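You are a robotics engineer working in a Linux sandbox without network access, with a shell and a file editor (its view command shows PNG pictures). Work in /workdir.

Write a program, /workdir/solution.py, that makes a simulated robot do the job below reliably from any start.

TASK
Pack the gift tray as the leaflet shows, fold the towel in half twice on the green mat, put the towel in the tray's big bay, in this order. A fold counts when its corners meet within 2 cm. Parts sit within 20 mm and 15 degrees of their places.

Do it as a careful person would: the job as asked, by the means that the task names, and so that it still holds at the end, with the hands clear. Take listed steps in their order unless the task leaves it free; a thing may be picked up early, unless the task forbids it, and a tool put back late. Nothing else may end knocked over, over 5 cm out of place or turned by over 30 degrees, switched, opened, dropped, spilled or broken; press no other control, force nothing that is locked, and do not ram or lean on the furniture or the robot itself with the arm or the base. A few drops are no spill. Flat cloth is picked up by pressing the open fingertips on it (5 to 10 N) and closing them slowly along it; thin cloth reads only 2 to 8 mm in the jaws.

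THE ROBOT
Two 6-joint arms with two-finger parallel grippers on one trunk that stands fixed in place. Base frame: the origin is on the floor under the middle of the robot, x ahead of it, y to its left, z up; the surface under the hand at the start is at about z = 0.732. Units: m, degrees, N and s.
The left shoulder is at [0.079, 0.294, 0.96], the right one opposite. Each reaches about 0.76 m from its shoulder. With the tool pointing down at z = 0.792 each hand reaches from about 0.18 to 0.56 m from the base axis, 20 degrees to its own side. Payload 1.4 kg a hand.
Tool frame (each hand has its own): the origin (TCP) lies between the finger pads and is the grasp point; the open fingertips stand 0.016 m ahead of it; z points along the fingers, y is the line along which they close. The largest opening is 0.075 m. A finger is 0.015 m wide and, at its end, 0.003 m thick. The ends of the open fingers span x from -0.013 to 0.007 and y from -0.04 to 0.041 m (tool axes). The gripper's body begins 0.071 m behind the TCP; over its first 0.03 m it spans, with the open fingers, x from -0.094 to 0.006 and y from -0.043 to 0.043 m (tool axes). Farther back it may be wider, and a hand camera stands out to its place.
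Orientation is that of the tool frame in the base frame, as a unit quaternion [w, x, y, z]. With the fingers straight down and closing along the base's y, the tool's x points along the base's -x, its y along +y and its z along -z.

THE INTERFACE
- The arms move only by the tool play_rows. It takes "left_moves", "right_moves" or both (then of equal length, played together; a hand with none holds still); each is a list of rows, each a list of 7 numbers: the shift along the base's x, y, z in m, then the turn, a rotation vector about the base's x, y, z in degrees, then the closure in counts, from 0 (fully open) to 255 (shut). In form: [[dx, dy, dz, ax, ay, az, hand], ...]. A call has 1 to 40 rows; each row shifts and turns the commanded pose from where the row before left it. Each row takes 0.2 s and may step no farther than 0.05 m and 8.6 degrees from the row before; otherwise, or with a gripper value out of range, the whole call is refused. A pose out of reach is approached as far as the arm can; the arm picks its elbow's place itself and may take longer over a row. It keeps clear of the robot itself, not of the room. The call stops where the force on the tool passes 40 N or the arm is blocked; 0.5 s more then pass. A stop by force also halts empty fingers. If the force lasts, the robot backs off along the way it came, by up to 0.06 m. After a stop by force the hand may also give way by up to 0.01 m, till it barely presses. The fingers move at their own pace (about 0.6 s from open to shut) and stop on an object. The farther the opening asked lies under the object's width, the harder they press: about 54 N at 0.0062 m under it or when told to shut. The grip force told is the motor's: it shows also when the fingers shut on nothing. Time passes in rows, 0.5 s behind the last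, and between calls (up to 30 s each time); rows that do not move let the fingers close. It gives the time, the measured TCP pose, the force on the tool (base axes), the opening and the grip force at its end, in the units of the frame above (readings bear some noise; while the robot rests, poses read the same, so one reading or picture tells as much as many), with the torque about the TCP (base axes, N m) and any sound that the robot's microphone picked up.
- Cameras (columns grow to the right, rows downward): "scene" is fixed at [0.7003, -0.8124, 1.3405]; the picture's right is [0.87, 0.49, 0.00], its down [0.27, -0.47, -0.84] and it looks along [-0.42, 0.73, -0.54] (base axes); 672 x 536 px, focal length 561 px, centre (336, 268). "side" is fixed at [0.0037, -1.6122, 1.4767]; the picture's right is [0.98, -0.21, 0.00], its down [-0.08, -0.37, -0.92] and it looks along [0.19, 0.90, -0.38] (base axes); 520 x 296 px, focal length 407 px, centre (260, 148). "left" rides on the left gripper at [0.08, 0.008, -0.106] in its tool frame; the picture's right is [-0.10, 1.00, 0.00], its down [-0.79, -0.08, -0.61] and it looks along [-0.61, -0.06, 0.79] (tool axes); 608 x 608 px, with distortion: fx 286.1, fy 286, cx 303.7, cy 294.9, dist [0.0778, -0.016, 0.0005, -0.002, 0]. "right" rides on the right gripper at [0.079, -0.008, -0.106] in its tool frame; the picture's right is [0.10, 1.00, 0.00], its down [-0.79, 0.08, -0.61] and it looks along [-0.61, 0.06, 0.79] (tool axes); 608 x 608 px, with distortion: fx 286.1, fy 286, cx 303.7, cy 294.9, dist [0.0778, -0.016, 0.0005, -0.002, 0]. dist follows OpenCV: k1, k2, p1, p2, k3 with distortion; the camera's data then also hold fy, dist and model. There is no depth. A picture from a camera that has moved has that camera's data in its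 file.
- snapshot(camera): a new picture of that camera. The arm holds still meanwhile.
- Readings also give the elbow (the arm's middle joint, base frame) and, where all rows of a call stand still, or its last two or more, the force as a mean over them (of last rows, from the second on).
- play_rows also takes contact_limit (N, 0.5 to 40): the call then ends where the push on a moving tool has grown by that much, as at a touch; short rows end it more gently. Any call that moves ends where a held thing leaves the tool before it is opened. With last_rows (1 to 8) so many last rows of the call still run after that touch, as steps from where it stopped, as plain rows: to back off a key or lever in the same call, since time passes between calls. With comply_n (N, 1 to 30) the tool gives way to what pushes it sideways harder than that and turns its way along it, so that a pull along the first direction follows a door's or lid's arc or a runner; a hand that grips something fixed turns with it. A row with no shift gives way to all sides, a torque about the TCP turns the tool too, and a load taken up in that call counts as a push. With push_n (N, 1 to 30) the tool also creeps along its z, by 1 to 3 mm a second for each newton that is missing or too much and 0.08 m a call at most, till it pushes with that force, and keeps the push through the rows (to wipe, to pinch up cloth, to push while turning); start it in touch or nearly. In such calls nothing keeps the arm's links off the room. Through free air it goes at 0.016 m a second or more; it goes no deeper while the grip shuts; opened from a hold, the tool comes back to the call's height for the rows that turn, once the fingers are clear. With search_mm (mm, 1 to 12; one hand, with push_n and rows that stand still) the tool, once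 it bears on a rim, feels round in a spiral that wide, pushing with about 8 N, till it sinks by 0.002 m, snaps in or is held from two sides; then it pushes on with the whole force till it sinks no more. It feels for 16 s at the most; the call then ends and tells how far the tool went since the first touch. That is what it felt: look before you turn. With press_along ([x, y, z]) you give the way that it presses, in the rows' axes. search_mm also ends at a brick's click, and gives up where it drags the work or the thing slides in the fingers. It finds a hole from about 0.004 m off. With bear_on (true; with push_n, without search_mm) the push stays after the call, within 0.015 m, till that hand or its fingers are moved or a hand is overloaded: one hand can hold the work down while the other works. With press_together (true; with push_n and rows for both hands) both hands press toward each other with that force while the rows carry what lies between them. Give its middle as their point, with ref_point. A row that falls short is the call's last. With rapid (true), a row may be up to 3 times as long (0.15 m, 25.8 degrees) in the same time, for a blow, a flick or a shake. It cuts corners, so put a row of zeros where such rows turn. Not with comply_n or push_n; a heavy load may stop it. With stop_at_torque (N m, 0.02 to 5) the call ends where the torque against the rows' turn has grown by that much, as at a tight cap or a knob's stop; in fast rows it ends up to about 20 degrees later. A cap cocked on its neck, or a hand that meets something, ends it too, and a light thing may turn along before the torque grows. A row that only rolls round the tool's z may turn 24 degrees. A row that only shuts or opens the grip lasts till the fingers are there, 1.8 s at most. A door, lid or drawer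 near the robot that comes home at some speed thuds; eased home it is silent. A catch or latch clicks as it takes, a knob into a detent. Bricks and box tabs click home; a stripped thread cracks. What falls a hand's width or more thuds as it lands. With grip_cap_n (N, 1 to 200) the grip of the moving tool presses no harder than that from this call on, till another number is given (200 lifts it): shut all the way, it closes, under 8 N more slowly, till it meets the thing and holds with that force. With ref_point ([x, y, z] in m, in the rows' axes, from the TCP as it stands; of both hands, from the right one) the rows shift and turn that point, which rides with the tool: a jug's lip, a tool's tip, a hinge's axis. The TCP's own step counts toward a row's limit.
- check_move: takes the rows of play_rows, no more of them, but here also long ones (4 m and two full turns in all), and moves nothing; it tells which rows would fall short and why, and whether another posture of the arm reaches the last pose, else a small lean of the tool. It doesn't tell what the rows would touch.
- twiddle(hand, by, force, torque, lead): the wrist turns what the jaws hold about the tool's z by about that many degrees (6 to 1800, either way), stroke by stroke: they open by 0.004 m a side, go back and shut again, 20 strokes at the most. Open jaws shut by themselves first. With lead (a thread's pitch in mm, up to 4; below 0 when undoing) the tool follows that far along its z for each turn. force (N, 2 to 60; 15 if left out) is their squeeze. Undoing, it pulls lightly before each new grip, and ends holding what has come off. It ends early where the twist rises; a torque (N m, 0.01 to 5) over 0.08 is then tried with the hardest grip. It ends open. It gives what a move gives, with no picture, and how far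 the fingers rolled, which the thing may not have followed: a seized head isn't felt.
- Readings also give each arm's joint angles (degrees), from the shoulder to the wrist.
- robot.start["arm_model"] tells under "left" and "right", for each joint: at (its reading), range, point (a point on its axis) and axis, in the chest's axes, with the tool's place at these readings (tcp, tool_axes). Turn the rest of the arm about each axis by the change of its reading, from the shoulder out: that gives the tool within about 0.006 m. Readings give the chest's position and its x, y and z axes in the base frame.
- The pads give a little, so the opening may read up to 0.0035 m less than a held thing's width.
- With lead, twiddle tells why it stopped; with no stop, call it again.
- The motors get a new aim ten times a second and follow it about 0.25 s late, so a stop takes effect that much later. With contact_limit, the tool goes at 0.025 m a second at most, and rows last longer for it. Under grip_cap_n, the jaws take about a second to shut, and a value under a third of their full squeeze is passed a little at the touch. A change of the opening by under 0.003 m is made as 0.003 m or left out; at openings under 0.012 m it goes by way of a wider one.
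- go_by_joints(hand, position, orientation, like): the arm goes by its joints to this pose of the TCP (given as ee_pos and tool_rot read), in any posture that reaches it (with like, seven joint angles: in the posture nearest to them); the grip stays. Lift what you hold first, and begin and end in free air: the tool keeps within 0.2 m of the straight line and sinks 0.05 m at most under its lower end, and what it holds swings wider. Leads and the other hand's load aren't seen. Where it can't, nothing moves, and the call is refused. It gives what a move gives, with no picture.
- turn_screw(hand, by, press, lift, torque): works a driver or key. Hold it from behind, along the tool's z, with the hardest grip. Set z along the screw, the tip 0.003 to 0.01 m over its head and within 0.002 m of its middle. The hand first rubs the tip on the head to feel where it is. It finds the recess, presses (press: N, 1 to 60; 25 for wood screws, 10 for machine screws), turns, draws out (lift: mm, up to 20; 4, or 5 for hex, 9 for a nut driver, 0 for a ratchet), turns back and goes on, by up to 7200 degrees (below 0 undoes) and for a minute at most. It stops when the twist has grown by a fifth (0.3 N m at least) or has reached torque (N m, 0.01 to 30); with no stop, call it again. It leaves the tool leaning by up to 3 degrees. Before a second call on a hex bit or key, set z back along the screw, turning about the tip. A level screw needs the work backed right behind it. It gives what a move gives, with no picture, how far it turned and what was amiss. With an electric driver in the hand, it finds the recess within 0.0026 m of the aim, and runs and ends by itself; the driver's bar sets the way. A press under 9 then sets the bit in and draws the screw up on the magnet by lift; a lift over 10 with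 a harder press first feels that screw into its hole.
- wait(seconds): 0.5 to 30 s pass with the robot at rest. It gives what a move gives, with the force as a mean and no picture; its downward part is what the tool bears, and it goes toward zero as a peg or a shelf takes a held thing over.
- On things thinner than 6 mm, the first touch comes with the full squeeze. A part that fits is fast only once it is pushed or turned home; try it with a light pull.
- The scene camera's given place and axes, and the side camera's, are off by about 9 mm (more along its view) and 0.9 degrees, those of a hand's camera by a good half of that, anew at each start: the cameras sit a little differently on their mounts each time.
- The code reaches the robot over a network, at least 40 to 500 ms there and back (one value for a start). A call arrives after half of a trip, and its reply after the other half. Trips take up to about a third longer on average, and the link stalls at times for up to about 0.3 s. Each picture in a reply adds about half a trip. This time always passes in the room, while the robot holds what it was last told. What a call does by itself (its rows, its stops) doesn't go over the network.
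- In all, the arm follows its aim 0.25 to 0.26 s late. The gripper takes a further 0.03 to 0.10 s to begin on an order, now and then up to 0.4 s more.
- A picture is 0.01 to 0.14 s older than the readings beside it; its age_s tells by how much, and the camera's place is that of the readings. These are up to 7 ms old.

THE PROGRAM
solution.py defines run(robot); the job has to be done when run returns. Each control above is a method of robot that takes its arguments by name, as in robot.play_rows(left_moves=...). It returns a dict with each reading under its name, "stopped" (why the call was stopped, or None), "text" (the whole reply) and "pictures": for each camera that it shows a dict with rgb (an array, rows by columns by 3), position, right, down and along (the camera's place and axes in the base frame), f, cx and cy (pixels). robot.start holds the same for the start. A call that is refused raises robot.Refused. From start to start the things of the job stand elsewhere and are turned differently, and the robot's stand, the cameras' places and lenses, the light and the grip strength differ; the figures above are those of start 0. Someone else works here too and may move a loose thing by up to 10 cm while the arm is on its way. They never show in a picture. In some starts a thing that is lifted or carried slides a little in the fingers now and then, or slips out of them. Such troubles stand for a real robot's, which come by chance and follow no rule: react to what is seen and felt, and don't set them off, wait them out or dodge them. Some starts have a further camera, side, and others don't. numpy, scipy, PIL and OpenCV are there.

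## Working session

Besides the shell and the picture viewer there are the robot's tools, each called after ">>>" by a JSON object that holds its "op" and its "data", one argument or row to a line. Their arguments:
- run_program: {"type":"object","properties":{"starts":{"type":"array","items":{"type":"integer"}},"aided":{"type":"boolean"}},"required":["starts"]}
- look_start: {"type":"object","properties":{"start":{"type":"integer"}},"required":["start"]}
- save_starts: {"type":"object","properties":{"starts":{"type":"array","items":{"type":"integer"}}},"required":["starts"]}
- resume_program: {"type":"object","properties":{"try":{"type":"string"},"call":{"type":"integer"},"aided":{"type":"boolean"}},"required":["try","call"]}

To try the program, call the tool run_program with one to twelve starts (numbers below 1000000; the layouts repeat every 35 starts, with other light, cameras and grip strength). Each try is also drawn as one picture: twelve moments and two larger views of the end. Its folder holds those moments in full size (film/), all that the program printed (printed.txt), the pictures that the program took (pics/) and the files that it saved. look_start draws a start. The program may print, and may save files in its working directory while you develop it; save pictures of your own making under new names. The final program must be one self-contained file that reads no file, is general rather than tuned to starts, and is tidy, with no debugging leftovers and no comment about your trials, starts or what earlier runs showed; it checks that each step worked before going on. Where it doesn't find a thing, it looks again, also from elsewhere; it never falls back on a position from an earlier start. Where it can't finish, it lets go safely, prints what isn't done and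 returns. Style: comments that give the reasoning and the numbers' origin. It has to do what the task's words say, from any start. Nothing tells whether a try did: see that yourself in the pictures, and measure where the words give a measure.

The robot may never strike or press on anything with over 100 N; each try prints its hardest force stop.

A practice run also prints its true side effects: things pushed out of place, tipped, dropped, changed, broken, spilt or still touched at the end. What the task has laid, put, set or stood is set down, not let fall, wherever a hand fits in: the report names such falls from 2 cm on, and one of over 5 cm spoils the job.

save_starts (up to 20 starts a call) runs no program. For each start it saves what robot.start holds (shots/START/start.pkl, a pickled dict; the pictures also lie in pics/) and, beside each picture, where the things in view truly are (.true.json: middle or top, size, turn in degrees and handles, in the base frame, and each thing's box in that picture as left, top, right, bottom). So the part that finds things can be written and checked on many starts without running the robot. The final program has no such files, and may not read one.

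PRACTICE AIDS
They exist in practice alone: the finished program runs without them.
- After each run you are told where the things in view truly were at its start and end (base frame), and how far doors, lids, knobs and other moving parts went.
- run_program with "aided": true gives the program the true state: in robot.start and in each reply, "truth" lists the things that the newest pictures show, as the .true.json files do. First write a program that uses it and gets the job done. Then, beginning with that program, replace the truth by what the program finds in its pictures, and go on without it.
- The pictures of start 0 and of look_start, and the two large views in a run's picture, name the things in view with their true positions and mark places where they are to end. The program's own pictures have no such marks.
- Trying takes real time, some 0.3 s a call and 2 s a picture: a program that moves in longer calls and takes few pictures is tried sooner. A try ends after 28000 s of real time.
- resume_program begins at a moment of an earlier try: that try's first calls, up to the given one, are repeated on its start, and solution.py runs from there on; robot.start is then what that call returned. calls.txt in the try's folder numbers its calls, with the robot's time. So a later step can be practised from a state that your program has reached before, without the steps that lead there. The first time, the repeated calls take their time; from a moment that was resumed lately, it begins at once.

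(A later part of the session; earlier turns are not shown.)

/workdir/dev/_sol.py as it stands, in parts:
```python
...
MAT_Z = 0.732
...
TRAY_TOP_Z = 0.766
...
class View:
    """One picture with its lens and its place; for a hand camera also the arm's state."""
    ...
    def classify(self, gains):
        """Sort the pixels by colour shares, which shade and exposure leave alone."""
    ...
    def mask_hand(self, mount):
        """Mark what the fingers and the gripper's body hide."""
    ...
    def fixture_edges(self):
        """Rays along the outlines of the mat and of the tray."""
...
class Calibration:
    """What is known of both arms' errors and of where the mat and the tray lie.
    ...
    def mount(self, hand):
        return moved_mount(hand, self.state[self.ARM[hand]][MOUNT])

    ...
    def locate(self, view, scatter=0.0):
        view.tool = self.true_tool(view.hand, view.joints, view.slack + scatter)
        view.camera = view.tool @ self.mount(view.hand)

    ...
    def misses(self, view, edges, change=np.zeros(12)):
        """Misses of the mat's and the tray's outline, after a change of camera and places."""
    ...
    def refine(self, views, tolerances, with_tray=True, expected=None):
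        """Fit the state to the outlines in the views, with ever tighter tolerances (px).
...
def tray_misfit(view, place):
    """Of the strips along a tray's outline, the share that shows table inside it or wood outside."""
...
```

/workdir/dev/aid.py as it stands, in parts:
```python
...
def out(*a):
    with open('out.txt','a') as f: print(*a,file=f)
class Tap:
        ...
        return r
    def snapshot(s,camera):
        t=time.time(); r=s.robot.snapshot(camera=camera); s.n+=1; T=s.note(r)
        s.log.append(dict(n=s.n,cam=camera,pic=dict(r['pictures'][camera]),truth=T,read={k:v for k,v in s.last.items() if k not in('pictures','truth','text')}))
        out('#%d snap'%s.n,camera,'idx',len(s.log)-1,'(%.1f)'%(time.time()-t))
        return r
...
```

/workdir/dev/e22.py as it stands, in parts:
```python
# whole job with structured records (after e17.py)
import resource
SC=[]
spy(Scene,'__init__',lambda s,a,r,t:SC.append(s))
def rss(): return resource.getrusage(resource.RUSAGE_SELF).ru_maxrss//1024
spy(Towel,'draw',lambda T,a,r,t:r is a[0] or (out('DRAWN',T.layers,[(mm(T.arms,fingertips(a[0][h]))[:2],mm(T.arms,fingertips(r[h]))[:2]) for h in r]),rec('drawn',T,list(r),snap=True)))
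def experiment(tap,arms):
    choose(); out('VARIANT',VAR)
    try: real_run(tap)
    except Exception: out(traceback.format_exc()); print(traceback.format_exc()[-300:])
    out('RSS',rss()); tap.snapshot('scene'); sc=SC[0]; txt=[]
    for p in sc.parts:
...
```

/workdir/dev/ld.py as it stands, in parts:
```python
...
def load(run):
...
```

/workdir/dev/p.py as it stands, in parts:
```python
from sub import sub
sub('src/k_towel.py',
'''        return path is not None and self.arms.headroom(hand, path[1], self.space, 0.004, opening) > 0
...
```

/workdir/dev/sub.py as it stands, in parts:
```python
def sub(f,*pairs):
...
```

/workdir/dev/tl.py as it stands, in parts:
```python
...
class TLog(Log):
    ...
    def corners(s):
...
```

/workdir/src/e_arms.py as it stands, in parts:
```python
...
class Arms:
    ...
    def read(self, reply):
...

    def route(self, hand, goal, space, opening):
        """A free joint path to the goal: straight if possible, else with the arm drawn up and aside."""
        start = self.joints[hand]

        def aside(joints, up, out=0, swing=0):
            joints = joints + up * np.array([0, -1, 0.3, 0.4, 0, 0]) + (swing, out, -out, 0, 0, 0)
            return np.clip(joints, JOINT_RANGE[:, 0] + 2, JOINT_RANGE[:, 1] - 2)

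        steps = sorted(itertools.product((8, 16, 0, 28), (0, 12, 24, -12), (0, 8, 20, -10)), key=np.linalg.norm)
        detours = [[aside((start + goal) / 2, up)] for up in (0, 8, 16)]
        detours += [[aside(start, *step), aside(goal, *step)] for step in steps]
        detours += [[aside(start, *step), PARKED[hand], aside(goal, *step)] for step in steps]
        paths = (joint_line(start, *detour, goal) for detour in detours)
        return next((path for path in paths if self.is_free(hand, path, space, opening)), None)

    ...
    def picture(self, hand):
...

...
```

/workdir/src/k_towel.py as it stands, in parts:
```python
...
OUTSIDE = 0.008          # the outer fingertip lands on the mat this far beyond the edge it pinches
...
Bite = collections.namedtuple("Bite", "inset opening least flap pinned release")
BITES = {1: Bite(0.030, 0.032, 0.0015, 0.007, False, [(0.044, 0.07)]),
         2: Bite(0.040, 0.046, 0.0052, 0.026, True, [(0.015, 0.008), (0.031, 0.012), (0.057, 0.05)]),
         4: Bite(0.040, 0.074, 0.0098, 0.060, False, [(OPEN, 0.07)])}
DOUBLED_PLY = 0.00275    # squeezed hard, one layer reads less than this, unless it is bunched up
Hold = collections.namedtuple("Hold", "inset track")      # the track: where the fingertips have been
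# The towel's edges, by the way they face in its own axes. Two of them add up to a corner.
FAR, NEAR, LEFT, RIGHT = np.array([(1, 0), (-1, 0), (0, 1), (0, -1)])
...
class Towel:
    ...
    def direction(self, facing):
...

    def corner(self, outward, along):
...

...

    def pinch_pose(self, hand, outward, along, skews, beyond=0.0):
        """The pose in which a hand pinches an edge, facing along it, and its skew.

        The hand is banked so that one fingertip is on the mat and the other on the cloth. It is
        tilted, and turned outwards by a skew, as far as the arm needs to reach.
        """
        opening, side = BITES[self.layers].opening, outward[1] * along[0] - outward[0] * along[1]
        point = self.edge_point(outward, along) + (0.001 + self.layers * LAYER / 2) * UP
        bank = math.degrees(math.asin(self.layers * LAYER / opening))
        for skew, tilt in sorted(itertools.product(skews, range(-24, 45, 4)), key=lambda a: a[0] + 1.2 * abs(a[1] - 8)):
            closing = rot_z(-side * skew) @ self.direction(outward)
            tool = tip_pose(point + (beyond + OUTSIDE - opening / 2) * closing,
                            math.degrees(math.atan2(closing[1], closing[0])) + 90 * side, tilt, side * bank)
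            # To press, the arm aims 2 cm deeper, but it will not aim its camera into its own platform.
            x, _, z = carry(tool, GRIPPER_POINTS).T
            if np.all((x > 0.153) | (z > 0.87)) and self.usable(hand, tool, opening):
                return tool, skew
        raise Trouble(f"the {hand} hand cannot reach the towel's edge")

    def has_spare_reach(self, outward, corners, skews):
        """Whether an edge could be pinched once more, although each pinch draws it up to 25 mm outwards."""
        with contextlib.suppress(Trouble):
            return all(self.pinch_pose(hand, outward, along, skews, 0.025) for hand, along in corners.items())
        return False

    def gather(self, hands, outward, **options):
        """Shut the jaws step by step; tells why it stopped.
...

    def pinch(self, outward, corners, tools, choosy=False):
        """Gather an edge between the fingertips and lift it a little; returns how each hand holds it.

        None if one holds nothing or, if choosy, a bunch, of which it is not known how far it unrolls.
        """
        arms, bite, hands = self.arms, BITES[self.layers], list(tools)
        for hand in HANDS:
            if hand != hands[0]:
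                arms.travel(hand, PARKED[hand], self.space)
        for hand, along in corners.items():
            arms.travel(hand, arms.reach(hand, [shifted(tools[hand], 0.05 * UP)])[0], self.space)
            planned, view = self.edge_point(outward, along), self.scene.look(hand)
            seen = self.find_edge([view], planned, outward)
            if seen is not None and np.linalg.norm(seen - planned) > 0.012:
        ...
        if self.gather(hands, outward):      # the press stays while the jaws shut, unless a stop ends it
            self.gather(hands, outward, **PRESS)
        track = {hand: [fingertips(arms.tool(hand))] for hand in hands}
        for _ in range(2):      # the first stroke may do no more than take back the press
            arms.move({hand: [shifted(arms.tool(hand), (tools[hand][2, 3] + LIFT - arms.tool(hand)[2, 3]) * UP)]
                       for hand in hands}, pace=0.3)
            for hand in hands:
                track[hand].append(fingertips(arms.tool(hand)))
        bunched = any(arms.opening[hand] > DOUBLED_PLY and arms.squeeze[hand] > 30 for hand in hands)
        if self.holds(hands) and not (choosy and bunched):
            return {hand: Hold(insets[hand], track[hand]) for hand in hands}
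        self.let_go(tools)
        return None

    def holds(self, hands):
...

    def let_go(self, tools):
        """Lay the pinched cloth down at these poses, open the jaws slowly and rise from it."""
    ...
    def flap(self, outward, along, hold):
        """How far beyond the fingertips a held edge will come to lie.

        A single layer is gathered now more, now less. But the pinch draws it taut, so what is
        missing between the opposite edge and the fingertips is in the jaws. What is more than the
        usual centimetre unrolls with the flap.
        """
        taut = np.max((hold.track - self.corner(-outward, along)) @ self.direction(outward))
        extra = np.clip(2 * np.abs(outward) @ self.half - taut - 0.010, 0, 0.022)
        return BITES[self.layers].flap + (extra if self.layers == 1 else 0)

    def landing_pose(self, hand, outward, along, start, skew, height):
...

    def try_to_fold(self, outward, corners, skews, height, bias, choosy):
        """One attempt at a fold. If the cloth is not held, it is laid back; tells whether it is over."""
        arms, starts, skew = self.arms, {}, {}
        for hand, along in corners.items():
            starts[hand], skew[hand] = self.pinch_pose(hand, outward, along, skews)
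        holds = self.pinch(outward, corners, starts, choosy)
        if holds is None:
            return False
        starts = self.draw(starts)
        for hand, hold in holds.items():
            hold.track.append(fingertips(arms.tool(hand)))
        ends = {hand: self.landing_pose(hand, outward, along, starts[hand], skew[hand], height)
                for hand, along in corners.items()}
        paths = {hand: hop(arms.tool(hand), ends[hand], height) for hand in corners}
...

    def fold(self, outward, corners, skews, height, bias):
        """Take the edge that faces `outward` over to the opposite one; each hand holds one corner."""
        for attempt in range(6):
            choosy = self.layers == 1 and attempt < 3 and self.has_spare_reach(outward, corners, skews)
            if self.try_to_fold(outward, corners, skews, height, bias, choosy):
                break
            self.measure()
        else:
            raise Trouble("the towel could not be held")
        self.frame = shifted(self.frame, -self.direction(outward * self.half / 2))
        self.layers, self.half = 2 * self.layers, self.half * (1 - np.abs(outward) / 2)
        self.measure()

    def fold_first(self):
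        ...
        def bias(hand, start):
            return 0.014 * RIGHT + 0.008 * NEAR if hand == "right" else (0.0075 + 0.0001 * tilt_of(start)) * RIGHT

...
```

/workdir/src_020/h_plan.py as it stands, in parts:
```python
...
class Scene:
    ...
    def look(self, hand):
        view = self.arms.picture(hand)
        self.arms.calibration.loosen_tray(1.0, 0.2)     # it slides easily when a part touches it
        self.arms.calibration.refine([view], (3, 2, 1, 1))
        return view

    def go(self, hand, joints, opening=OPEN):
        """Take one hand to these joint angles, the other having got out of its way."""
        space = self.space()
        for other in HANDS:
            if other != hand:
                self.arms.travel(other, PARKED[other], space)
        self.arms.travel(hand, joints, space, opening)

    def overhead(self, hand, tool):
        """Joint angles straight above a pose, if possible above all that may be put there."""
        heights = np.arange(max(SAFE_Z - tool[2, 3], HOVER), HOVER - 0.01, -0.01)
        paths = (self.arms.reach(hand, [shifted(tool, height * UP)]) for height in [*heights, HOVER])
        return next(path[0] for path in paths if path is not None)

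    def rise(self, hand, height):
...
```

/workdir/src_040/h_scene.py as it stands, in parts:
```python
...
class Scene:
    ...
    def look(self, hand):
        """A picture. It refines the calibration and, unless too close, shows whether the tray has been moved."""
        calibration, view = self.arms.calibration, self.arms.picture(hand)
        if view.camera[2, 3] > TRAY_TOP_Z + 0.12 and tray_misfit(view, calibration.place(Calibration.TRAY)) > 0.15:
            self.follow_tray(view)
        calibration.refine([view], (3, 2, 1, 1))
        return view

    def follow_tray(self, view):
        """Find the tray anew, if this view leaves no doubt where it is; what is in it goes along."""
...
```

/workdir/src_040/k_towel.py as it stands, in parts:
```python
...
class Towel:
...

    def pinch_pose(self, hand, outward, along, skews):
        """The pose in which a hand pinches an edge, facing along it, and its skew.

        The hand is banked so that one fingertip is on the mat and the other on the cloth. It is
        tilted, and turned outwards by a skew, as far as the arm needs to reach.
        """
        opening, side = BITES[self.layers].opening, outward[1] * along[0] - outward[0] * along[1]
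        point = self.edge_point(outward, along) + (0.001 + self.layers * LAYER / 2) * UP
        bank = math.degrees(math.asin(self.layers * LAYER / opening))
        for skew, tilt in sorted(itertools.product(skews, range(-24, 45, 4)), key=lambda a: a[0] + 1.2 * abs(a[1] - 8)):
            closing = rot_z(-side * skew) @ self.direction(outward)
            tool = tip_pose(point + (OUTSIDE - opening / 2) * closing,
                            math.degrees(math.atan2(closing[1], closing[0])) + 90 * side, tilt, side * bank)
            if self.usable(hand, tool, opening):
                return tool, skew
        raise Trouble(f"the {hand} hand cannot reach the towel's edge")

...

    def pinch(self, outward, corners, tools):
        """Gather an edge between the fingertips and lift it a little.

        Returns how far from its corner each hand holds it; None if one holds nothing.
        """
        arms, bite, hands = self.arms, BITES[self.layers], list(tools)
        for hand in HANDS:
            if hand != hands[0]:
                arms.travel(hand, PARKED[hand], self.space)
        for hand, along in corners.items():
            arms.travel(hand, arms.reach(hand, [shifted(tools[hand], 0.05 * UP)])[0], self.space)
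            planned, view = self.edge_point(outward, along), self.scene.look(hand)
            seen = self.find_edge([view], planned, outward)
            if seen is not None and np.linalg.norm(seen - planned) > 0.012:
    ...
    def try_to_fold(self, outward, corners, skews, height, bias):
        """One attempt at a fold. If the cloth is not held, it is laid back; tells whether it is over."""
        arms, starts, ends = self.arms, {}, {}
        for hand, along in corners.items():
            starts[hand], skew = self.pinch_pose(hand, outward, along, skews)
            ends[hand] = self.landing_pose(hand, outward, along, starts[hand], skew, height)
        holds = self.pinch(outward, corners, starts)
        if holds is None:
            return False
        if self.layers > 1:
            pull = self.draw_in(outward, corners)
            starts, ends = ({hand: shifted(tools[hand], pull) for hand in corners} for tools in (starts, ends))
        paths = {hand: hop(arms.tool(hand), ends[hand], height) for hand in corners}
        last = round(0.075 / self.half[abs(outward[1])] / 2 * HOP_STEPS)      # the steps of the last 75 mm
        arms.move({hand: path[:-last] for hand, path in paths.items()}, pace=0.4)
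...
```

```bash
cd /workdir/dev; cat > t_m10.py <<'E'
from ld import *
import sys,glob
M=[]
for run in sys.argv[1:]:
  for f in sorted(glob.glob(f'/workdir/runs/{run}*/log.pkl')):
    d=pickle.load(open(f,'rb')); c=Calibration(); prev=None
    for e in d['log']:
        if 'camera' not in e: continue
        if prev is not None:
            c.state=prev; v=View(e['pic'],e['cam'],e['joints'],e['slack'],e['opening']); v.classify(d['gains'][v.hand]); v.mask_hand(c.mount(v.hand)); c.locate(v)
            m,t=map(np.abs,c.misses(v,v.fixture_edges()))
            M.append((f.split('/')[-2],e['n'],len(m),np.median(m) if len(m) else 0,len(t),np.percentile(t,25) if len(t) else 0,v.camera[2,3]))
        prev=e['state']
    del d
A=np.array([m[2:] for m in M]); k=A[:,0]>=20
print(len(A),k.sum(),np.percentile(A[k,1],(50,90,99)).round(1),'tray only',((~k)&(A[:,2]>20)).sum(),'neither',((~k)&(A[:,2]<=20)).sum())
for m in M:
    if (m[2]>=20 and m[3]>3) or (m[4]>20 and m[5]>3): print('%s %d n%d %.1f n%d %.1f z%.2f'%m)
E
(python3 t_m10.py 043 > /tmp/a.txt & python3 t_m10.py 042 > /tmp/b.txt; wait); cat /tmp/a.txt /tmp/b.txt | cut -c1-200 | head -70; cat ../src/f_survey.py
```

```text
728 528 [1.  2.8 6.4] tray only 142 neither 58
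043_start11 48 n144 3.2 n0 0.0 z0.92
043_start11 105 n110 0.7 n36 8.8 z0.89
043_start11 111 n118 1.2 n35 10.5 z0.90
043_start11 160 n113 0.2 n41 5.2 z0.88
043_start11 200 n79 6.1 n13 15.9 z0.84
043_start11 249 n143 1.6 n65 5.2 z0.91
043_start11 258 n163 1.8 n66 6.5 z0.92
043_start11 304 n213 3.5 n96 5.5 z0.86
043_start11 358 n268 0.6 n41 9.2 z0.91
043_start11 370 n274 1.0 n42 5.1 z0.94
043_start33 91 n101 3.3 n0 0.0 z0.88
043_start33 158 n201 3.5 n0 0.0 z0.93
043_start33 161 n150 3.3 n0 0.0 z0.88
043_start33 177 n195 3.1 n0 0.0 z0.90
043_start33 186 n172 3.7 n0 0.0 z0.88
043_start33 195 n26 5.0 n267 0.2 z0.91
043_start33 421 n185 3.6 n0 0.0 z0.86
043_start33 423 n175 2.1 n90 4.5 z0.86
043_start33 481 n205 3.4 n81 3.2 z0.88
043_start33 483 n256 1.4 n97 3.3 z0.94
043_start34 116 n66 3.8 n0 0.0 z0.87
043_start34 162 n117 4.0 n0 0.0 z0.87
043_start34 198 n72 7.7 n15 2.5 z0.82
043_start34 206 n87 5.3 n37 2.5 z0.84
043_start34 315 n184 3.9 n20 2.3 z0.86
043_start34 372 n209 3.9 n0 0.0 z0.86
043_start34 377 n361 0.7 n135 3.6 z0.91
043_start34 436 n199 3.2 n0 0.0 z0.87
043_start36 54 n160 1.2 n46 6.2 z0.92
043_start36 132 n0 0.0 n212 3.6 z0.87
043_start36 156 n85 10.4 n1 0.6 z0.81
043_start36 159 n63 6.0 n0 0.0 z0.81
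043_start36 167 n102 4.7 n6 3.3 z0.83
043_start36 288 n0 0.0 n134 4.2 z0.91
043_start36 317 n221 3.5 n80 2.6 z0.86
043_start36 318 n188 3.9 n0 0.0 z0.86
043_start36 379 n175 3.9 n0 0.0 z0.87
043_start36 387 n0 0.0 n91 3.6 z0.88
043_start4 62 n128 4.0 n0 0.0 z0.88
043_start4 86 n64 4.1 n0 0.0 z0.89
043_start4 142 n99 3.7 n65 7.3 z0.85
043_start4 150 n152 3.5 n59 9.8 z0.86
043_start4 157 n131 1.3 n25 7.9 z0.88
043_start4 166 n0 0.0 n147 3.0 z0.90
043_start4 245 n94 1.9 n45 3.5 z0.86
043_start4 248 n93 2.1 n41 3.2 z0.86
043_start4 255 n106 2.2 n98 3.9 z0.87
043_start4 274 n0 0.0 n144 3.2 z0.90
043_start4 301 n234 0.5 n106 4.5 z0.90
043_start4 303 n199 5.7 n0 0.0 z0.89
043_start4 314 n187 3.1 n92 0.9 z0.85
043_start4 321 n123 10.6 n0 0.0 z1.02
043_start4 333 n228 0.4 n97 4.1 z0.90
043_start4 335 n183 6.0 n0 0.0 z0.87
043_start4 346 n174 5.3 n83 2.9 z0.85
043_start4 353 n110 58.8 n0 0.0 z1.03
043_start5 57 n180 0.2 n41 3.9 z0.90
043_start5 149 n117 1.3 n76 7.3 z0.86
043_start5 156 n153 1.6 n81 5.7 z0.87
043_start5 178 n0 0.0 n186 6.2 z0.88
043_start5 195 n42 7.2 n60 7.2 z0.83
043_start5 203 n82 2.6 n76 4.1 z0.84
043_start5 231 n0 0.0 n264 4.5 z0.88
043_start5 237 n138 3.4 n0 0.0 z0.92
043_start5 251 n146 1.0 n85 3.0 z0.91
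043_start5 271 n167 3.1 n0 0.0 z0.88
043_start5 290 n247 3.1 n0 0.0 z1.02
043_start5 313 n7 2.6 n201 20.1 z0.79
043_start5 314 n189 3.2 n0 0.0 z0.83


# ---------------------------------------------------------------------------------------------
# Getting to know the workplace
# ---------------------------------------------------------------------------------------------

MAT_COLOUR = np.array([77.0, 111.0, 88.0])     # the mat in white light: every camera's reference
COARSE_TO_FINE = (30, 30, 20, 15, 10, 6, 4, 3, 2, 1.5, 1, 1, 1)
LEAFLET_HALF = np.array([0.0965, 0.210])      # its footprint; it leans back and is 0.265 high
LEAFLET = np.array([(x, y, z) for y in (-0.222, 0.222)       # with 12 mm to spare all round
                    for x, z in ((-0.114, 0), (0.0, 0.275), (0.04, 0.275), (0.109, 0))])


def look_around(arms, places):
    views = []
    for hand in HANDS:
        for place in places[hand]:
            if arms.follow({hand: joint_line(arms.joints[hand], posture(hand, *place))}):
                raise Trouble(f"the {hand} arm was stopped while looking around")
            views.append(arms.picture(hand))
        arms.follow({hand: joint_line(arms.joints[hand], PARKED[hand])})
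    return views


def calibrate(arms, views):
    """Calibrate from scratch on these views; tells whether mat and tray were found and fit."""
    calibration = arms.calibration = Calibration()
    for hand in HANDS:
        own = [view for view in views if view.hand == hand]
        green = np.vstack([view.colours[opened(view.green & view.clear, 2)] for view in own])
        if len(green) < 2000:
            return False
        arms.gains[hand] = arms.gains[hand] * MAT_COLOUR / np.median(green, axis=0)
        calibration.set_mount(hand, *fit_mount(hand, own))
        for view in own:
            arms.prepare(view)
    mat = find_rectangle(TABLE_GRID.gather(views, MAT_Z, lambda v: 1.0 * v.green - v.table), MAT_HALF)
    calibration.state[Calibration.MAT] = mat * (1e3, 1e3, 1)
    # The mat alone settles the arms well enough to look for the tray; then both count.
    typical, spread = calibration.state.copy(), calibration.covariance.copy()
    calibration.refine(views, COARSE_TO_FINE, with_tray=False)
    typical[Calibration.TRAY] = calibration.state[Calibration.TRAY] = rough_tray(views)
    calibration.covariance = spread
    return all(map(fits_well, calibration.refine(views, COARSE_TO_FINE[3:], expected=typical)))


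def rough_tray(views):
    """The tray is where wood is seen and no view shows the table or the mat."""
    evidence = TABLE_GRID.gather(views, 0.75, lambda v: 1.0 * v.wood - 5 * opened(v.table | v.green, 2))
    return find_rectangle(evidence, TRAY_HALF, range(-40, 41, 4)) * (1e3, 1e3, 1)


def tray_misfit(view, place):
    """Of the strips along a tray's outline, the share that shows table inside it or wood outside."""
    pixels = np.argwhere(view.clear[::6, ::6]) * 6
    rays = view.rays(pixels[:, ::-1])
    misses = outline_misses(view.camera, rays, place, TRAY_HALF, [TABLE_Z, TRAY_TOP_Z])
    steep = unit(rays) @ view.camera[2, :3] < -0.5
    strips = tuple(pixels[steep & (np.abs(np.abs(misses) - 25) < 15)].T)
    outside = misses[steep & (np.abs(np.abs(misses) - 25) < 15)] > 0
    wrong = np.where(outside, view.wood[strips], (view.table | view.green)[strips])
    return wrong.sum() / (len(wrong) + 100)


def fits_well(misses):
    return len(misses) > 200 and np.median(misses) < 1.2


def find_surroundings(views, calibration):
    """The tall things next to the work, as convex solids: the leaflet, and the wall on the left.

    Both stand where no view shows the table.
    """
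    local = TABLE_GRID.local(calibration.mat)
    seen = TABLE_GRID.gather(views, TABLE_Z, lambda view: opened(view.table | view.green, 2)) > 0.5
    seen |= (np.abs(local) < MAT_HALF).all(-1)
    seen |= (np.abs(TABLE_GRID.local(calibration.tray)) < TRAY_HALF + 0.01).all(-1)
    beyond_mat = (local[..., 0] > MAT_HALF[0]) & (np.abs(local[..., 1]) < 0.6)
    # The leaflet faces the robot. What lies behind its ridge is hidden anyway and tells nothing.
    evidence = np.where(seen, -1.0, beyond_mat & (local[..., 0] < MAT_HALF[0] + LEAFLET_HALF[0] * 2.5))
    x, y, yaw = find_rectangle(evidence, LEAFLET_HALF, np.arange(-30, 31, 1.5))
    leaflet = carry(flat_pose(x, y, TABLE_Z, yaw), LEAFLET)
    # The table ends along the mat's short side, where the share of it seen drops off. A skirting
    # board keeps it 17 mm from the wall.
    ys = local[seen & (np.abs(local[..., 0] - 0.08) < 0.25), 1]
    wall_y = max(np.arange(MAT_HALF[1] + 0.1, 0.8, 0.002),
                 key=lambda y: np.sum(np.sign(y - ys) * np.maximum(1 - np.abs(y - ys) / 0.04, 0)))
    wall = carry(calibration.mat, box_corners((-0.6, wall_y + 0.014, 0), (0.7, wall_y + 0.4, 1)))
    return [leaflet, wall, carry(calibration.tray, NEIGHBOURS)]


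def find_stripes(views, calibration):
    """The towel's white stripes, each as the points of a thin solid with 4 mm to spare."""
    grid = Grid(calibration.mat[:2, 3] - 0.25, calibration.mat[:2, 3] + 0.25, 0.002)
    white = grid.gather(views, TOWEL_Z, lambda view: 1.0 - 2 * (view.green | view.blue | view.table)) > 0
    white &= (np.abs(grid.local(calibration.mat)) < MAT_HALF).all(-1)
    labels, count = ndimage.label(grown(opened(white, 1), 2))
    stripes = [grid.points[labels == k + 1] for k in range(count)]
    return [np.vstack([np.c_[points, np.full(len(points), z)] for z in (MAT_Z, MAT_Z + 0.003)])
            for points in stripes if len(points) > 200]


def survey(arms):
    """Look around and calibrate. Returns the views."""
    arms.follow({"right": joint_line(arms.joints["right"], PARKED["right"])})
    arms.follow({"left": joint_line(arms.joints["left"], PARKED["left"])})
    views = look_around(arms, SURVEY)
    if not calibrate(arms, views):
        # Look again, from a little higher and with the hands turned.
        views = look_around(arms, {hand: [(x, y, z + 0.02, heading - 10, tilt, bank)
                                          for x, y, z, heading, tilt, bank in SURVEY[hand]]
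                                   for hand in HANDS})
        if not calibrate(arms, views):
            raise Trouble("the mat and the tray were not found")
    return views
```

```bash
cd /workdir; cp -r src src_043; cd dev; cat > /tmp/e.py <<'E'
from sub import sub
sub('src/h_scene.py', '''        calibration, view = self.arms.calibration, self.arms.picture(hand)
        if view.camera[2, 3] > TRAY_TOP_Z + 0.12 and tray_misfit(view, calibration.place(Calibration.TRAY)) > 0.15:
            self.follow_tray(view)
        calibration.refine([view], (3, 2, 1, 1))
        return view
''', '''        view = self.arms.picture(hand)
        if self.mat_seems_moved(view) or self.tray_seems_moved(view):
            # A picture is older than its readings, so the arm may still have been swinging in it.
            self.arms.rest()
            view = self.arms.picture(hand)
            if self.tray_seems_moved(view):
                self.follow_tray(view)
        self.arms.calibration.refine([view], (3, 2, 1, 1))
        return view

    def mat_seems_moved(self, view):
        """Whether the mat's outline is off by twice the 3 mm that the calibration may leave."""
        misses = np.abs(self.arms.calibration.misses(view, view.fixture_edges())[0])
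        return len(misses) > 20 and np.median(misses) / view.focus[0] * (view.camera[2, 3] - MAT_Z) > 0.006

    def tray_seems_moved(self, view):
        place = self.arms.calibration.place(Calibration.TRAY)
        return view.camera[2, 3] > TRAY_TOP_Z + 0.12 and tray_misfit(view, place) > 0.15
''')
sub('src/e_arms.py', '''    def route(self, hand, goal, space, opening):''', '''    def rest(self):
        self.read(self.robot.wait(seconds=1.0))

    def route(self, hand, goal, space, opening):''')
sub('src/k_towel.py',
'''BITES = {1: Bite(0.030, 0.032, 0.0015, 0.007,''', '''BITES = {1: Bite(0.030, 0.032, 0.0015, 0.0045,''',
'''DOUBLED_PLY = 0.00275    # squeezed hard, one layer reads less than this, unless it is bunched up
Hold = collections.namedtuple("Hold", "inset track")      # the track: where the fingertips have been
''', '''PLY_READINGS = (0.0025, 0.003)      # squeezed hard, a flat layer reads up to the first, a bunch from the second on
Hold = collections.namedtuple("Hold", "inset bunched track")      # the track: where the fingertips have been
''',
'''    def pinch_pose(self, hand, outward, along, skews, beyond=0.0):''', '''    def pinch_pose(self, hand, outward, along, skews):''',
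'''(beyond + OUTSIDE - opening / 2)''', '''(OUTSIDE - opening / 2)''',
'''    def has_spare_reach(self, outward, corners, skews):
        """Whether an edge could be pinched once more, although each pinch draws it up to 25 mm outwards."""
        with contextlib.suppress(Trouble):
            return all(self.pinch_pose(hand, outward, along, skews, 0.025) for hand, along in corners.items())
        return False

''', '',
'''    def pinch(self, outward, corners, tools, choosy=False):
        """Gather an edge between the fingertips and lift it a little; returns how each hand holds it.

        None if one holds nothing or, if choosy, a bunch, of which it is not known how far it unrolls.
        """
''', '''    def pinch(self, outward, corners, tools):
        """Gather an edge between the fingertips and lift it a little.

        Returns how each hand holds it, or None if one does not.
        """
''',
'''        bunched = any(arms.opening[hand] > DOUBLED_PLY and arms.squeeze[hand] > 30 for hand in hands)
        if self.holds(hands) and not (choosy and bunched):
            return {hand: Hold(insets[hand], track[hand]) for hand in hands}
        self.let_go(tools)
        return None
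''', '''        if not self.holds(hands):
            self.let_go(tools)
            return None
        bunched = {hand: np.interp(arms.opening[hand], PLY_READINGS, (0, 1)) * (arms.squeeze[hand] > 30)
                   for hand in hands}
        return {hand: Hold(insets[hand], bunched[hand], track[hand]) for hand in hands}
''',
'''        missing between the opposite edge and the fingertips is in the jaws. What is more than the
        usual centimetre unrolls with the flap.
        """
        taut = np.max((hold.track - self.corner(-outward, along)) @ self.direction(outward))
        extra = np.clip(2 * np.abs(outward) @ self.half - taut - 0.010, 0, 0.022)
        return BITES[self.layers].flap + (extra if self.layers == 1 else 0)
''', '''        missing between the opposite edge and the fingertips is in the jaws. Half of that adds to
        the flap, and of a bunch, which unrolls, all.
        """
        bite = BITES[self.layers]
        taut = np.max((hold.track - self.corner(-outward, along)) @ self.direction(outward))
        in_jaws = np.clip(2 * np.abs(outward) @ self.half - taut, 0.006, bite.opening - 0.004)
        return bite.flap + (in_jaws * (1 + hold.bunched) / 2 if self.layers == 1 else 0)
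''',
'''height, bias, choosy):''', '''height, bias):''',
'''self.pinch(outward, corners, starts, choosy)''', '''self.pinch(outward, corners, starts)''',
'''        for attempt in range(6):
            choosy = self.layers == 1 and attempt < 3 and self.has_spare_reach(outward, corners, skews)
            if self.try_to_fold(outward, corners, skews, height, bias, choosy):''', '''        for _ in range(5):
            if self.try_to_fold(outward, corners, skews, height, bias):''',
'''0.014 * RIGHT + 0.008 * NEAR if hand == "right" else (0.0075 + 0.0001''', '''0.013 * RIGHT + 0.009 * NEAR if hand == "right" else (0.006 + 0.0001''')
sub('dev/aid.py', '''    def snapshot(s,camera):''', '''    def wait(s,**k):
        r=s.robot.wait(**k); s.last=r; s.n+=1; out('!WAIT #%d'%s.n); return r
    def snapshot(s,camera):''')
E
PYTHONPATH=. python3 /tmp/e.py; grep -n "Hold\b\|\.track\|p\.inset" e1*.py e22.py t_dry2.py | cut -c1-120; grep -h "PINCH FAILED" -B12 ../runs/043_start6/out.txt | cut -c1-250 | head -16
```

```text
e12.py:15:    out('PINCH' if r else '!PINCH FAILED',T.layers,[T.arms.opening[h] for h in a[2]],r and {h:round(p.inset*1e
e17.py:16:spy(Towel,'pinch',lambda T,a,r,t:rec('pinched',T,list(a[2]),snap=bool(r),ok=r and {h:(p.inset,carry(inverse(T.
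#309 t536.0 (834+4.4) 5 {'push_n': 7, 'press_along': [0, 0, -1]} l [0.5119, 0.1494, 0.7511] [ 20  67  53  63  81 -68] F [-2.2, 0.7, 3.7] w 0.032 0.1 r [0.5255, -0.1728, 0.75] [ 17  73  41  72  79 -75] F [-1.9, -0.7, 4.5] w 0.032 0.1  
#310 t539.2 (839+9.2) 8  l [0.5155, 0.1502, 0.7541] [ 20  66  54  62  82 -68] F [1.5, 0.9, 0.7] w 0.0059 2.4 r [0.527, -0.1707, 0.7533] [ 17  73  41  72  79 -75] F [1.0, 0.5, 2.1] w 0.0059 0.2 stopped in row 6 (left hand): the held thing left the too
#311 t543.2 (848+12.9) 3 {'push_n': 7, 'press_along': [0, 0, -1]} l [0.5161, 0.1507, 0.7507] [ 20  67  53  62  82 -68] F [-3.8, 1.9, 9.8] w 0.0 35.5 r [0.5274, -0.1705, 0.751] [ 17  73  41  72  79 -74] F [-3.8, -0.3, 8.5] w 0.0023 56.9  
#312 t545.6 (861+8.6) 9  l [0.5164, 0.1515, 0.7527] [ 20  66  54  62  82 -68] F [1.7, -1.5, 1.2] w 0.0 34.8 r [0.5276, -0.1712, 0.752] [ 17  73  41  72  79 -74] F [-1.1, 0.0, 1.9] w 0.0023 57.1  
#313 t547.1 (870+4.9) 9  l [0.5142, 0.153, 0.7638] [ 20  65  53  64  82 -68] F [-0.6, -0.1, -0.7] w 0.0 34.9 r [0.5257, -0.1723, 0.7584] [ 17  72  40  74  79 -75] F [0.0, -0.4, 0.3] w 0.0023 57.1 stopped in row 5 (left hand): the held thing left the 
#314 t549.3 (874+6.4) 8  l [0.5129, 0.1494, 0.7581] [ 20  66  54  63  81 -68] F [0.4, 0.3, 0.6] w 0.0 35.0 r [0.5268, -0.1727, 0.7568] [ 16  72  41  73  79 -75] F [0.2, 0.5, 1.0] w 0.0023 57.3  
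#315 t551.5 (881+6.6) 8  l [0.5124, 0.1494, 0.7543] [ 20  66  53  64  81 -68] F [-4.8, 1.1, 1.1] w 0.0 34.5 r [0.5264, -0.1728, 0.7537] [ 16  73  40  74  79 -75] F [-0.9, 0.4, 1.3] w 0.0023 56.8  
#316 snap right idx 78 (1.8)
#317 snap left idx 79 (1.8)
#318 t558.7 (891+25.4) 4  l [0.5104, 0.1498, 0.7554] [ 20  66  53  64  81 -68] F [3.4, -1.2, 1.3] w 0.0437 0.1 r [0.5243, -0.1729, 0.7517] [ 17  74  39  74  79 -75] F [-3.9, -1.3, 0.4] w 0.0445 0.1  
#319 t561.9 (917+11.8) 13  r [0.5178, -0.1756, 0.8118] [ 16  69  35  84  79 -75] F [1.3, -0.1, -0.5] w 0.0445 0.1  
#320 t565.1 (928+5.1) 13  l [0.5102, 0.1504, 0.8177] [ 20  62  47  74  81 -68] F [-0.8, 0.5, -0.9] w 0.0441 0.1  
!PINCH FAILED 1 [0.0445, 0.0441] None corners [[136.8, -185.4], [121.1, 196.8]]Traceback (most recent call last):
  File "/tmp/e.py", line 30, in <module>
    sub('src/k_towel.py',
    ~~~^^^^^^^^^^^^^^^^^^
    '''BITES = {1: Bite(0.030, 0.032, 0.0015, 0.007,''', '''BITES = {1: Bite(0.030, 0.032, 0.0015, 0.0045,''',
    ^^^^^^^^^^^^^^^^^^^^^^^^^^^^^^^^^^^^^^^^^^^^^^^^^^^^^^^^^^^^^^^^^^^^^^^^^^^^^^^^^^^^^^^^^^^^^^^^^^^^^^^^^^
    ...<56 lines>...
                if self.try_to_fold(outward, corners, skews, height, bias):''',
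                ^^^^^^^^^^^^^^^^^^^^^^^^^^^^^^^^^^^^^^^^^^^^^^^^^^^^^^^^^^^^^^^
    '''0.014 * RIGHT + 0.008 * NEAR if hand == "right" else (0.0075 + 0.0001''', '''0.013 * RIGHT + 0.009 * NEAR if hand == "right" else (0.006 + 0.0001''')
    ^^^^^^^^^^^^^^^^^^^^^^^^^^^^^^^^^^^^^^^^^^^^^^^^^^^^^^^^^^^^^^^^^^^^^^^^^^^^^^^^^^^^^^^^^^^^^^^^^^^^^^^^^^^^^^^^^^^^^^^^^^^^^^^^^^^^^^^^^^^^^^^^^^^^^^^^
  File "/workdir/dev/sub.py", line 4, in sub
    assert s.count(a)==1,(f,a,s.count(a)); s=s.replace(a,b)
           ^^^^^^^^^^^^^
AssertionError: ('/workdir/src/k_towel.py', 'height, bias, choosy):', 2)
```

```bash
cd /workdir/dev; cp ../src_043/h_scene.py ../src_043/e_arms.py ../src_043/k_towel.py ../src/; sed -i "s/^'''height, bias, choosy):''', '''height, bias):''',/'''def try_to_fold(self, outward, corners, skews, height, bias, choosy):''', '''def try_to_fold(self, outward, corners, skews, height, bias):''',/" /tmp/e.py; PYTHONPATH=. python3 /tmp/e.py; diff ../src_043/k_towel.py ../src/k_towel.py | grep -c '^[<>]'; grep -n "def wait" aid.py; cat t_dry2.py | head -40; python3 t_dry2.py 0 21 4 | cut -c1-200
```

```text
53
19:    def wait(s,**k):
from t_dry import *
Scene.look=lambda s,h:None; Towel.find_edge=lambda *a:None; Towel.update_corner=lambda *a:None; Towel.left_behind=lambda *a:False; Towel.check_stowed=lambda s:None
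def measure(T):
    T.space=T.scene.space()
    if T.layers==1: T.frame=T.arms.calibration.mat@flat_pose(-.003+float(os.environ.get('DX',0)),-.003,0,3.5)
    T.corners={w:carry(T.frame,np.r_[w*T.half,0]) for w in CORNERS}
Towel.measure=measure; sol.DOUBLED_PLY=1
_d=Towel.draw
def d(T,*a): t=time.time(); s=T.frame; r=_d(T,*a); print('pull',((T.frame-s)[:2,3]*1e3).round(),['t%d b%d'%(np.degrees(np.arcsin(-q[2,0])),np.degrees(np.arcsin(q[2,1]))) for q in r.values()],'%.1fs'%(time.time()-t),end=' '); return r
Towel.draw=d
_l=Towel.landing_pose
def l(T,h,*a):
    e=_l(T,h,*a)
    if 1: print(h[0]+'b%d t%d J%d'%(np.degrees(np.arcsin(-e[2,1]*np.sign(e[1,1]) if T.layers>1 else e[0,2])),np.degrees(np.arcsin(-e[2,0])),T.arms.reach(h,[e])[0][2]),end=' ')
    return e
Towel.landing_pose=l
_p=Towel.pinch_pose
def p(T,h,*a):
    r=_p(T,h,*a)
    if T.layers<4: print('P'+h[0],'t%d s%d'%(np.degrees(np.arcsin(-r[0][2,0])),r[1]),end=' ')
    if T.layers==4: print('stow t%d'%np.degrees(np.arcsin(-r[0][2,0])),T.arms.reach('right',[r[0]])[0].round(),end=' ')
    return r
Towel.pinch_pose=p
_h=Towel.hanging_pose
def hp(T,*a):
    r=_h(T,*a); print('h(t%.0f b%.0f J%d)'%(tilt_of(r),np.degrees(np.arcsin(r[2,1])),T.arms.reach('right',[r])[0][2]),end=' '); return r
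Towel.hanging_pose=hp
for s in map(int,sys.argv[1:]):
    sc,_=dry(s,[]); T=Towel(sc); t=time.time(); print(s,(sc.arms.calibration.mat[:2,3]*1e3).round(),end=' ')
    try: T.fold_first(); T.fold_second(); T.stow(); withdraw(sc); print('ok',sc.arms.robot.calls,'%.0fs'%(time.time()-t))
    except Trouble as e: print(e)
0 [345. -65.] Pr t8 s0 Pl t8 s0 pull [50.  4.] ['t7 b-4', 't14 b3'] 0.1s rb14 t8 J159 lb15 t8 J137 Pl t8 s0 pull [-36. 176.] ['t-1 b-7'] 0.0s lb-14 t0 J57 stow t0 [ 40.  33. 119.  21.  81.  37.] h(t-3
21 [495. -15.] Pr t44 s30 Pl t39 s15 pull [0. 0.] ['t44 b4', 't39 b-4'] 0.0s rb8 t8 J135 lb13 t8 J132 Pl t8 s0 pull [-39. 186.] ['t8 b-8'] 0.0s lb-14 t8 J59 stow t8 [39. 46. 93. 28. 86. 35.] h(t5 b0 J
4 [395. -65.] Pr t8 s0 Pl t8 s0 pull [0. 0.] ['t8 b5', 't8 b-5'] 0.0s rb14 t8 J160 lb15 t8 J136 Pl t8 s0 pull [-36. 176.] ['t-1 b-7'] 0.0s lb-14 t0 J55 stow t0 [ 39.  33. 120.  21.  81.  36.] h(t-3 b0
```

```bash
cd /workdir; cat src/g_sight.py; awk 'length>120{print FILENAME":"FNR": "length}' src/*.py
```

```text
# ---------------------------------------------------------------------------------------------
# Finding the parts in pictures
# ---------------------------------------------------------------------------------------------

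# Each material's colour after white balance, as (red - green, green - blue) in shares of the
# brightness: a line from its purest to its most washed-out look, and how far off it may be.
COLOURS = {"table": ((0.33, -0.012), (0.015, 0.012), 0), "mat": ((-0.13, 0.09), (-0.06, 0.045), 0),
           "cloth": ((-0.078, -0.073), (-0.05, -0.045), 0), "stripe": ((-0.05, -0.045), (0.003, 0.01), 0),
           "wood": ((0.17, 0.17), (0.06, 0.10), 0), "grey": ((0.0, 0.005), (0.02, 0.035), 0),
           "foam": ((-0.12, -0.13), (-0.088, -0.086), 0.09),
           "soap": ((0.03, 0.058), (-0.015, -0.005), 0.04), "label": ((-0.09, -0.083), (0.005, 0.02), 0.06),
           "red": ((0.60, -0.01), (0.38, -0.015), 0.16), "bristles": ((0.45, 0.0), (0.025, 0.057), 0.04),
           "yellow": ((0.10, 0.35), (0.075, 0.24), 0.09), "cap": ((0.012, 0.032), (0.005, 0.018), 0.04)}
COLOUR_STEP = 0.015      # a colour nearer to one material by this much counts fully for it

# Large things are drawn from many points, as some of these may lie behind the camera.
TABLE_CLOUD = box_surface((-0.2, -0.8, -0.02), (0.49, 0.493, TABLE_Z - MAT_Z), 0.03)
MAT_CLOUD = box_surface((*-MAT_HALF, -0.002), (*MAT_HALF, 0.001), 0.02)
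TRAY_CLOUDS = [box_surface(corners.min(0), corners.max(0), 0.02) for corners in TRAY_SOLIDS]


def colour_distance(hues, name):
    a, b = np.array(COLOURS[name][:2], np.float32)
    along = np.clip((hues - a) @ (b - a) / ((b - a) @ (b - a)), 0, 1)
    return np.linalg.norm(hues - a - along[..., None] * (b - a), axis=-1)


class Solid:
    """A convex body that shows some of the materials; with none given, it may show anything."""

    def __init__(self, points, *materials):
        self.points, self.materials = points, materials
        self.faces = spatial.ConvexHull(points).equations

    def may_hide(self, eye, points):
        """It cannot if it is flat, or if one of its faces has the eye and the points outside."""
        core = points.mean(0) + 0.8 * (points - points.mean(0))      # their place is not exact
        heights = np.vstack([eye, core]) @ self.faces[:, :3].T + self.faces[:, 3]
        return self.points[:, 2].max() > TOWEL_Z + 0.002 and not (heights > -0.003).all(0).any()


class Screen:
    """A view cast onto a plane through the scene: there, straight edges are straight again."""

    def __init__(self, view, frame, half, cell):
        self.grid = Grid(-np.ones(2) * half, np.ones(2) * half + cell / 2, cell)
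        self.camera, self.to_plane = view.camera[:3, 3], inverse(frame)
        self.eye = carry(self.to_plane, self.camera)
        pixels = view.project(self.grid.points @ frame[:3, :2].T + frame[:3, 3])
        self.hues = -np.diff(sample(view.shares, pixels), axis=-1)
        self.steps = sample(view.steps, pixels)
        self.clear = sample(np.float32(view.clear & ~view.cream), pixels) > 0.9

    def blank(self):
        return np.zeros(self.grid.shape, np.uint8)

    def paint(self, image, points, value):
        local = carry(self.to_plane, points) - self.eye
        local = local[local[:, 2] < -0.01]
        if len(local) > 2:
            flat = self.eye[:2] - local[:, :2] * self.eye[2] / local[:, 2:]
            fill_hull(image, (flat - self.grid.low)[:, ::-1] / self.grid.cell, value)

    def weigh(self, part, solids, frame=None):
        """Per colour of the part, how far each cell speaks for it (+1) or for its background (-1).

        The solids are listed from back to front. Cells where one may hide the part count nothing.
        """
        behind, hidden = self.blank(), self.blank()
        for k, solid in enumerate(solids):
            hides = (not solid.materials if frame is None
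                     else solid.may_hide(self.camera, carry(frame, part.surface)))
            self.paint(hidden if hides else behind, solid.points, k + 1)
        kinds = [("grey",)] + [solid.materials or ("grey",) for solid in solids]
        background = np.ones(self.grid.shape, np.float32)
        for name in {name for k in np.unique(behind) for name in kinds[k]}:
            cells = np.array([name in kind for kind in kinds])[behind]
            background[cells] = np.minimum(background[cells], colour_distance(self.hues[cells], name))
        self.clear &= hidden == 0
        # A colour that is neither's, as of a side lit by its surroundings, counts hardly at all.
        lowest = np.interp(background, (0.025, 0.05), (-1, -0.1))
        # Lit from above, foam has the towel's blue. There a slide is told by its outline: a step in
        # brightness of 2.5 % a pixel counts as much as a strip of its colour 7.5 mm wide.
        alike = np.array([part.soft and "cloth" in kind for kind in kinds])[behind] & (self.hues[..., 1] < -0.03)
        lowest[alike] = -0.25
        self.edges = self.clear * alike * (np.minimum(self.steps / 0.025, 1) - 0.5) * 0.015 / self.grid.cell
        self.evidence = []
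        for name in part.colours:
            lead = np.minimum(background, COLOURS[name][2]) - colour_distance(self.hues, name)
            self.evidence.append(np.float32(self.clear * np.clip(lead / COLOUR_STEP, lowest, 1)))
        return self

    def masks(self, part, frame):
        """The cells that each colour of the part would cover."""
        labels = self.blank()
        pieces = sorted(zip(part.solids(frame), part.pieces),
                        key=lambda piece: -np.linalg.norm(piece[0].mean(0) - self.camera))
        for corners, (colour, _) in pieces:
            self.paint(labels, corners, part.colours.index(colour) + 1)
        return [labels == k + 1 for k in range(len(part.colours))]

    def score(self, part, frame):
        """The evidence under the part's silhouette, as an area."""
        masks = self.masks(part, frame)
        total = sum(evidence[mask].sum() for evidence, mask in zip(self.evidence, masks))
        if part.soft:
            total += self.edges[cv2.morphologyEx(np.uint8(masks[0]), cv2.MORPH_GRADIENT, disc(1)) > 0].sum() / 2
        return total * self.grid.cell ** 2

    def areas(self, part, frame):
        """The area of the part's silhouette that is in sight, and its whole area."""
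        covered = np.any(self.masks(part, frame), axis=0)
        return np.array([(covered & self.clear).sum(), covered.sum()]) * self.grid.cell ** 2


def facing_screen(view, part, frame, solids):
    middle = carry(frame, part.middle)
    towards = unit(view.camera[:3, 3] - middle)
    across = unit(np.cross(view.camera[:3, 1], towards))
    return Screen(view, pose(middle, np.c_[across, np.cross(towards, across), towards]),
                  1.2 * part.radius + 0.02, part.radius / 90).weigh(part, solids, frame)


def polish(part, frame, screens, axes, spreads):
    """The pose with the most evidence near this one, found by ever smaller steps.

    `spreads` tell how far the part may plausibly have shifted along (m) and turned about (degrees)
    each of the axes, which pass through its middle; 0 where it cannot have. Returns the pose and
    its score.
    """
    middle = carry(frame, part.middle)
    spreads = np.array(spreads, float)
    free = np.flatnonzero(spreads)
    units = np.r_[np.ones(3), np.ones(3) * math.degrees(1 / part.radius)]

    def moved(change):
        turn = rotation(axes @ change[3:])
        return pose(middle + axes @ change[:3] - turn @ middle, turn) @ frame

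    @functools.lru_cache(maxsize=None)
    def merit(change):
        # Straying by a spread costs as much as missing a strip of 0.5 mm along the part.
        strain = np.sum((np.array(change)[free] / spreads[free]) ** 2) * 0.001 * part.radius
        return sum(screen.score(part, moved(np.array(change))) for screen in screens) - strain

    singles = [sign * np.eye(6)[k] * units for k in free for sign in (1, -1)]
    pairs = [a + b for a, b in itertools.combinations(singles, 2) if not a @ b]
    best = np.zeros(6)
    for size in (0.004, 0.002, 0.001, 0.0005):
        for _ in range(12):
            before = best
            for steps in (singles, pairs):
                for step in steps if best is before else []:
                    best = max(best, np.round(best + size * step, 6), key=lambda change: merit(tuple(change)))
            if best is before:
                break
    return moved(best), merit(tuple(best))


def likely_spots(part, views, middle, reach, solids):
    """Where around `middle`, and at its height, the views agree on the part's colours; best first."""
    screens = [Screen(view, pose(middle), reach, 0.005).weigh(part, solids) for view in views]
    evidence = sum(np.max(screen.evidence, axis=0) for screen in screens)
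    evidence = cv2.GaussianBlur(evidence, (0, 0), part.radius / 4 / 0.005)
    peaks = (evidence == cv2.dilate(evidence, disc(int(part.radius / 0.005)))) & (evidence > 0.1)
    spots = screens[0].grid.points[peaks][np.argsort(-evidence[peaks])]
    return [middle + np.r_[spot, 0] for spot in spots]


def sweep(part, views, frames, solids):
    """Shift each of some poses, which share their middle, to its best place nearby.

    On a level screen a shift of the part just shifts its silhouette, so one correlation tries all
    shifts. Returns the best of them.
    """
    cell = part.radius / 25
    steps = int((0.015 + part.radius / 3) / cell)
    level = pose(carry(frames[0], part.middle))
    half = (int((part.radius + 0.04) / cell) + steps) * cell
    screens = [Screen(view, level, half, cell).weigh(part, solids, frames[0]) for view in views]
    results = []
    for frame in frames:
        scores = sum(cv2.matchTemplate(evidence, mask[steps:-steps, steps:-steps].astype(np.float32), cv2.TM_CCORR)
                     * screen.eye[2] / np.linalg.norm(screen.eye)      # a slanted view is drawn out
                     for screen in screens for evidence, mask in zip(screen.evidence, screen.masks(part, frame)))
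        best = np.unravel_index(scores.argmax(), scores.shape)
        results.append((shifted(frame, np.r_[(np.array(best) - steps) * cell, 0]), scores[best]))
    return max(results, key=lambda result: result[1])[0]


# The words on the slides' heels as strokes (mm, to the right and up from the word's middle).
WORDS = {"left slide": [[(-13, 3.6), (-13, -3.4), (-8, -3.4)],
                        [(-1, 3.4), (-6, 3.4), (-6, -3.4), (-0.7, -3.4)], [(-6, 0), (-1.3, 0)],
                        [(6.5, 3.4), (1.8, 3.4), (1.8, -3.6)], [(1.8, -0.2), (6.3, -0.2)],
                        [(8, 3.4), (14.2, 3.4)], [(11.2, 3.4), (11.2, -3.6)]],
         "right slide": [[(-13.6, -3), (-13.6, 2.7), (-10.8, 2.7), (-9.7, 1.3), (-10.8, -0.2), (-13.6, -0.2)],
                         [(-11.3, -0.2), (-9.5, -3)], [(-7.2, 3), (-7.2, -3)],
                         [(0, 1.7), (-2, 2.8), (-4, 2), (-4.7, 0), (-4, -2.2), (-2, -2.8), (0.2, -2),
                          (0.2, -0.3), (-2, -0.3)],
                         [(2.7, 3), (2.7, -3)], [(7, 3), (7, -3)], [(2.7, 0), (7, 0)],
                         [(9, 2.7), (14, 2.7)], [(11.4, 2.7), (11.4, -3)]]}
WORD_MIDDLE = np.array([-0.073, 0.0, 0.016])      # in the slide's frame


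def read_heel(view, frame):
    """How well the heel of a slide in this pose correlates with each of the two words."""
    def fine_detail(image):
        return cv2.GaussianBlur(image, (0, 0), 1.5) - cv2.GaussianBlur(image, (0, 0), 6)

    down, right = np.mgrid[-44:44, -80:80] * 0.00025       # 4 cells to the mm, 6 mm to spare
    pixels = view.project(carry(frame, WORD_MIDDLE - np.dstack([down, right, 0 * down])))
    heel = fine_detail(np.log(sample(view.brightness, pixels) + 1))
    scores = []
    for strokes in WORDS.values():
        word = np.ones(heel.shape, np.float32)
        cv2.polylines(word, [np.int32(np.multiply(stroke, (4, -4)) + (80.5, 44.5)) for stroke in strokes], False, 0, 5)
        scores.append(cv2.matchTemplate(heel, fine_detail(word)[24:-24, 24:-24], cv2.TM_CCOEFF_NORMED).max())
    return np.array(scores)
src/e_arms.py:93: 123
src/i_plan.py:202: 121
src/j_pack.py:183: 121
src/k_towel.py:77: 129
src/k_towel.py:123: 122
src/k_towel.py:153: 129
src/k_towel.py:227: 126
src/k_towel.py:242: 127
src/k_towel.py:347: 127
```

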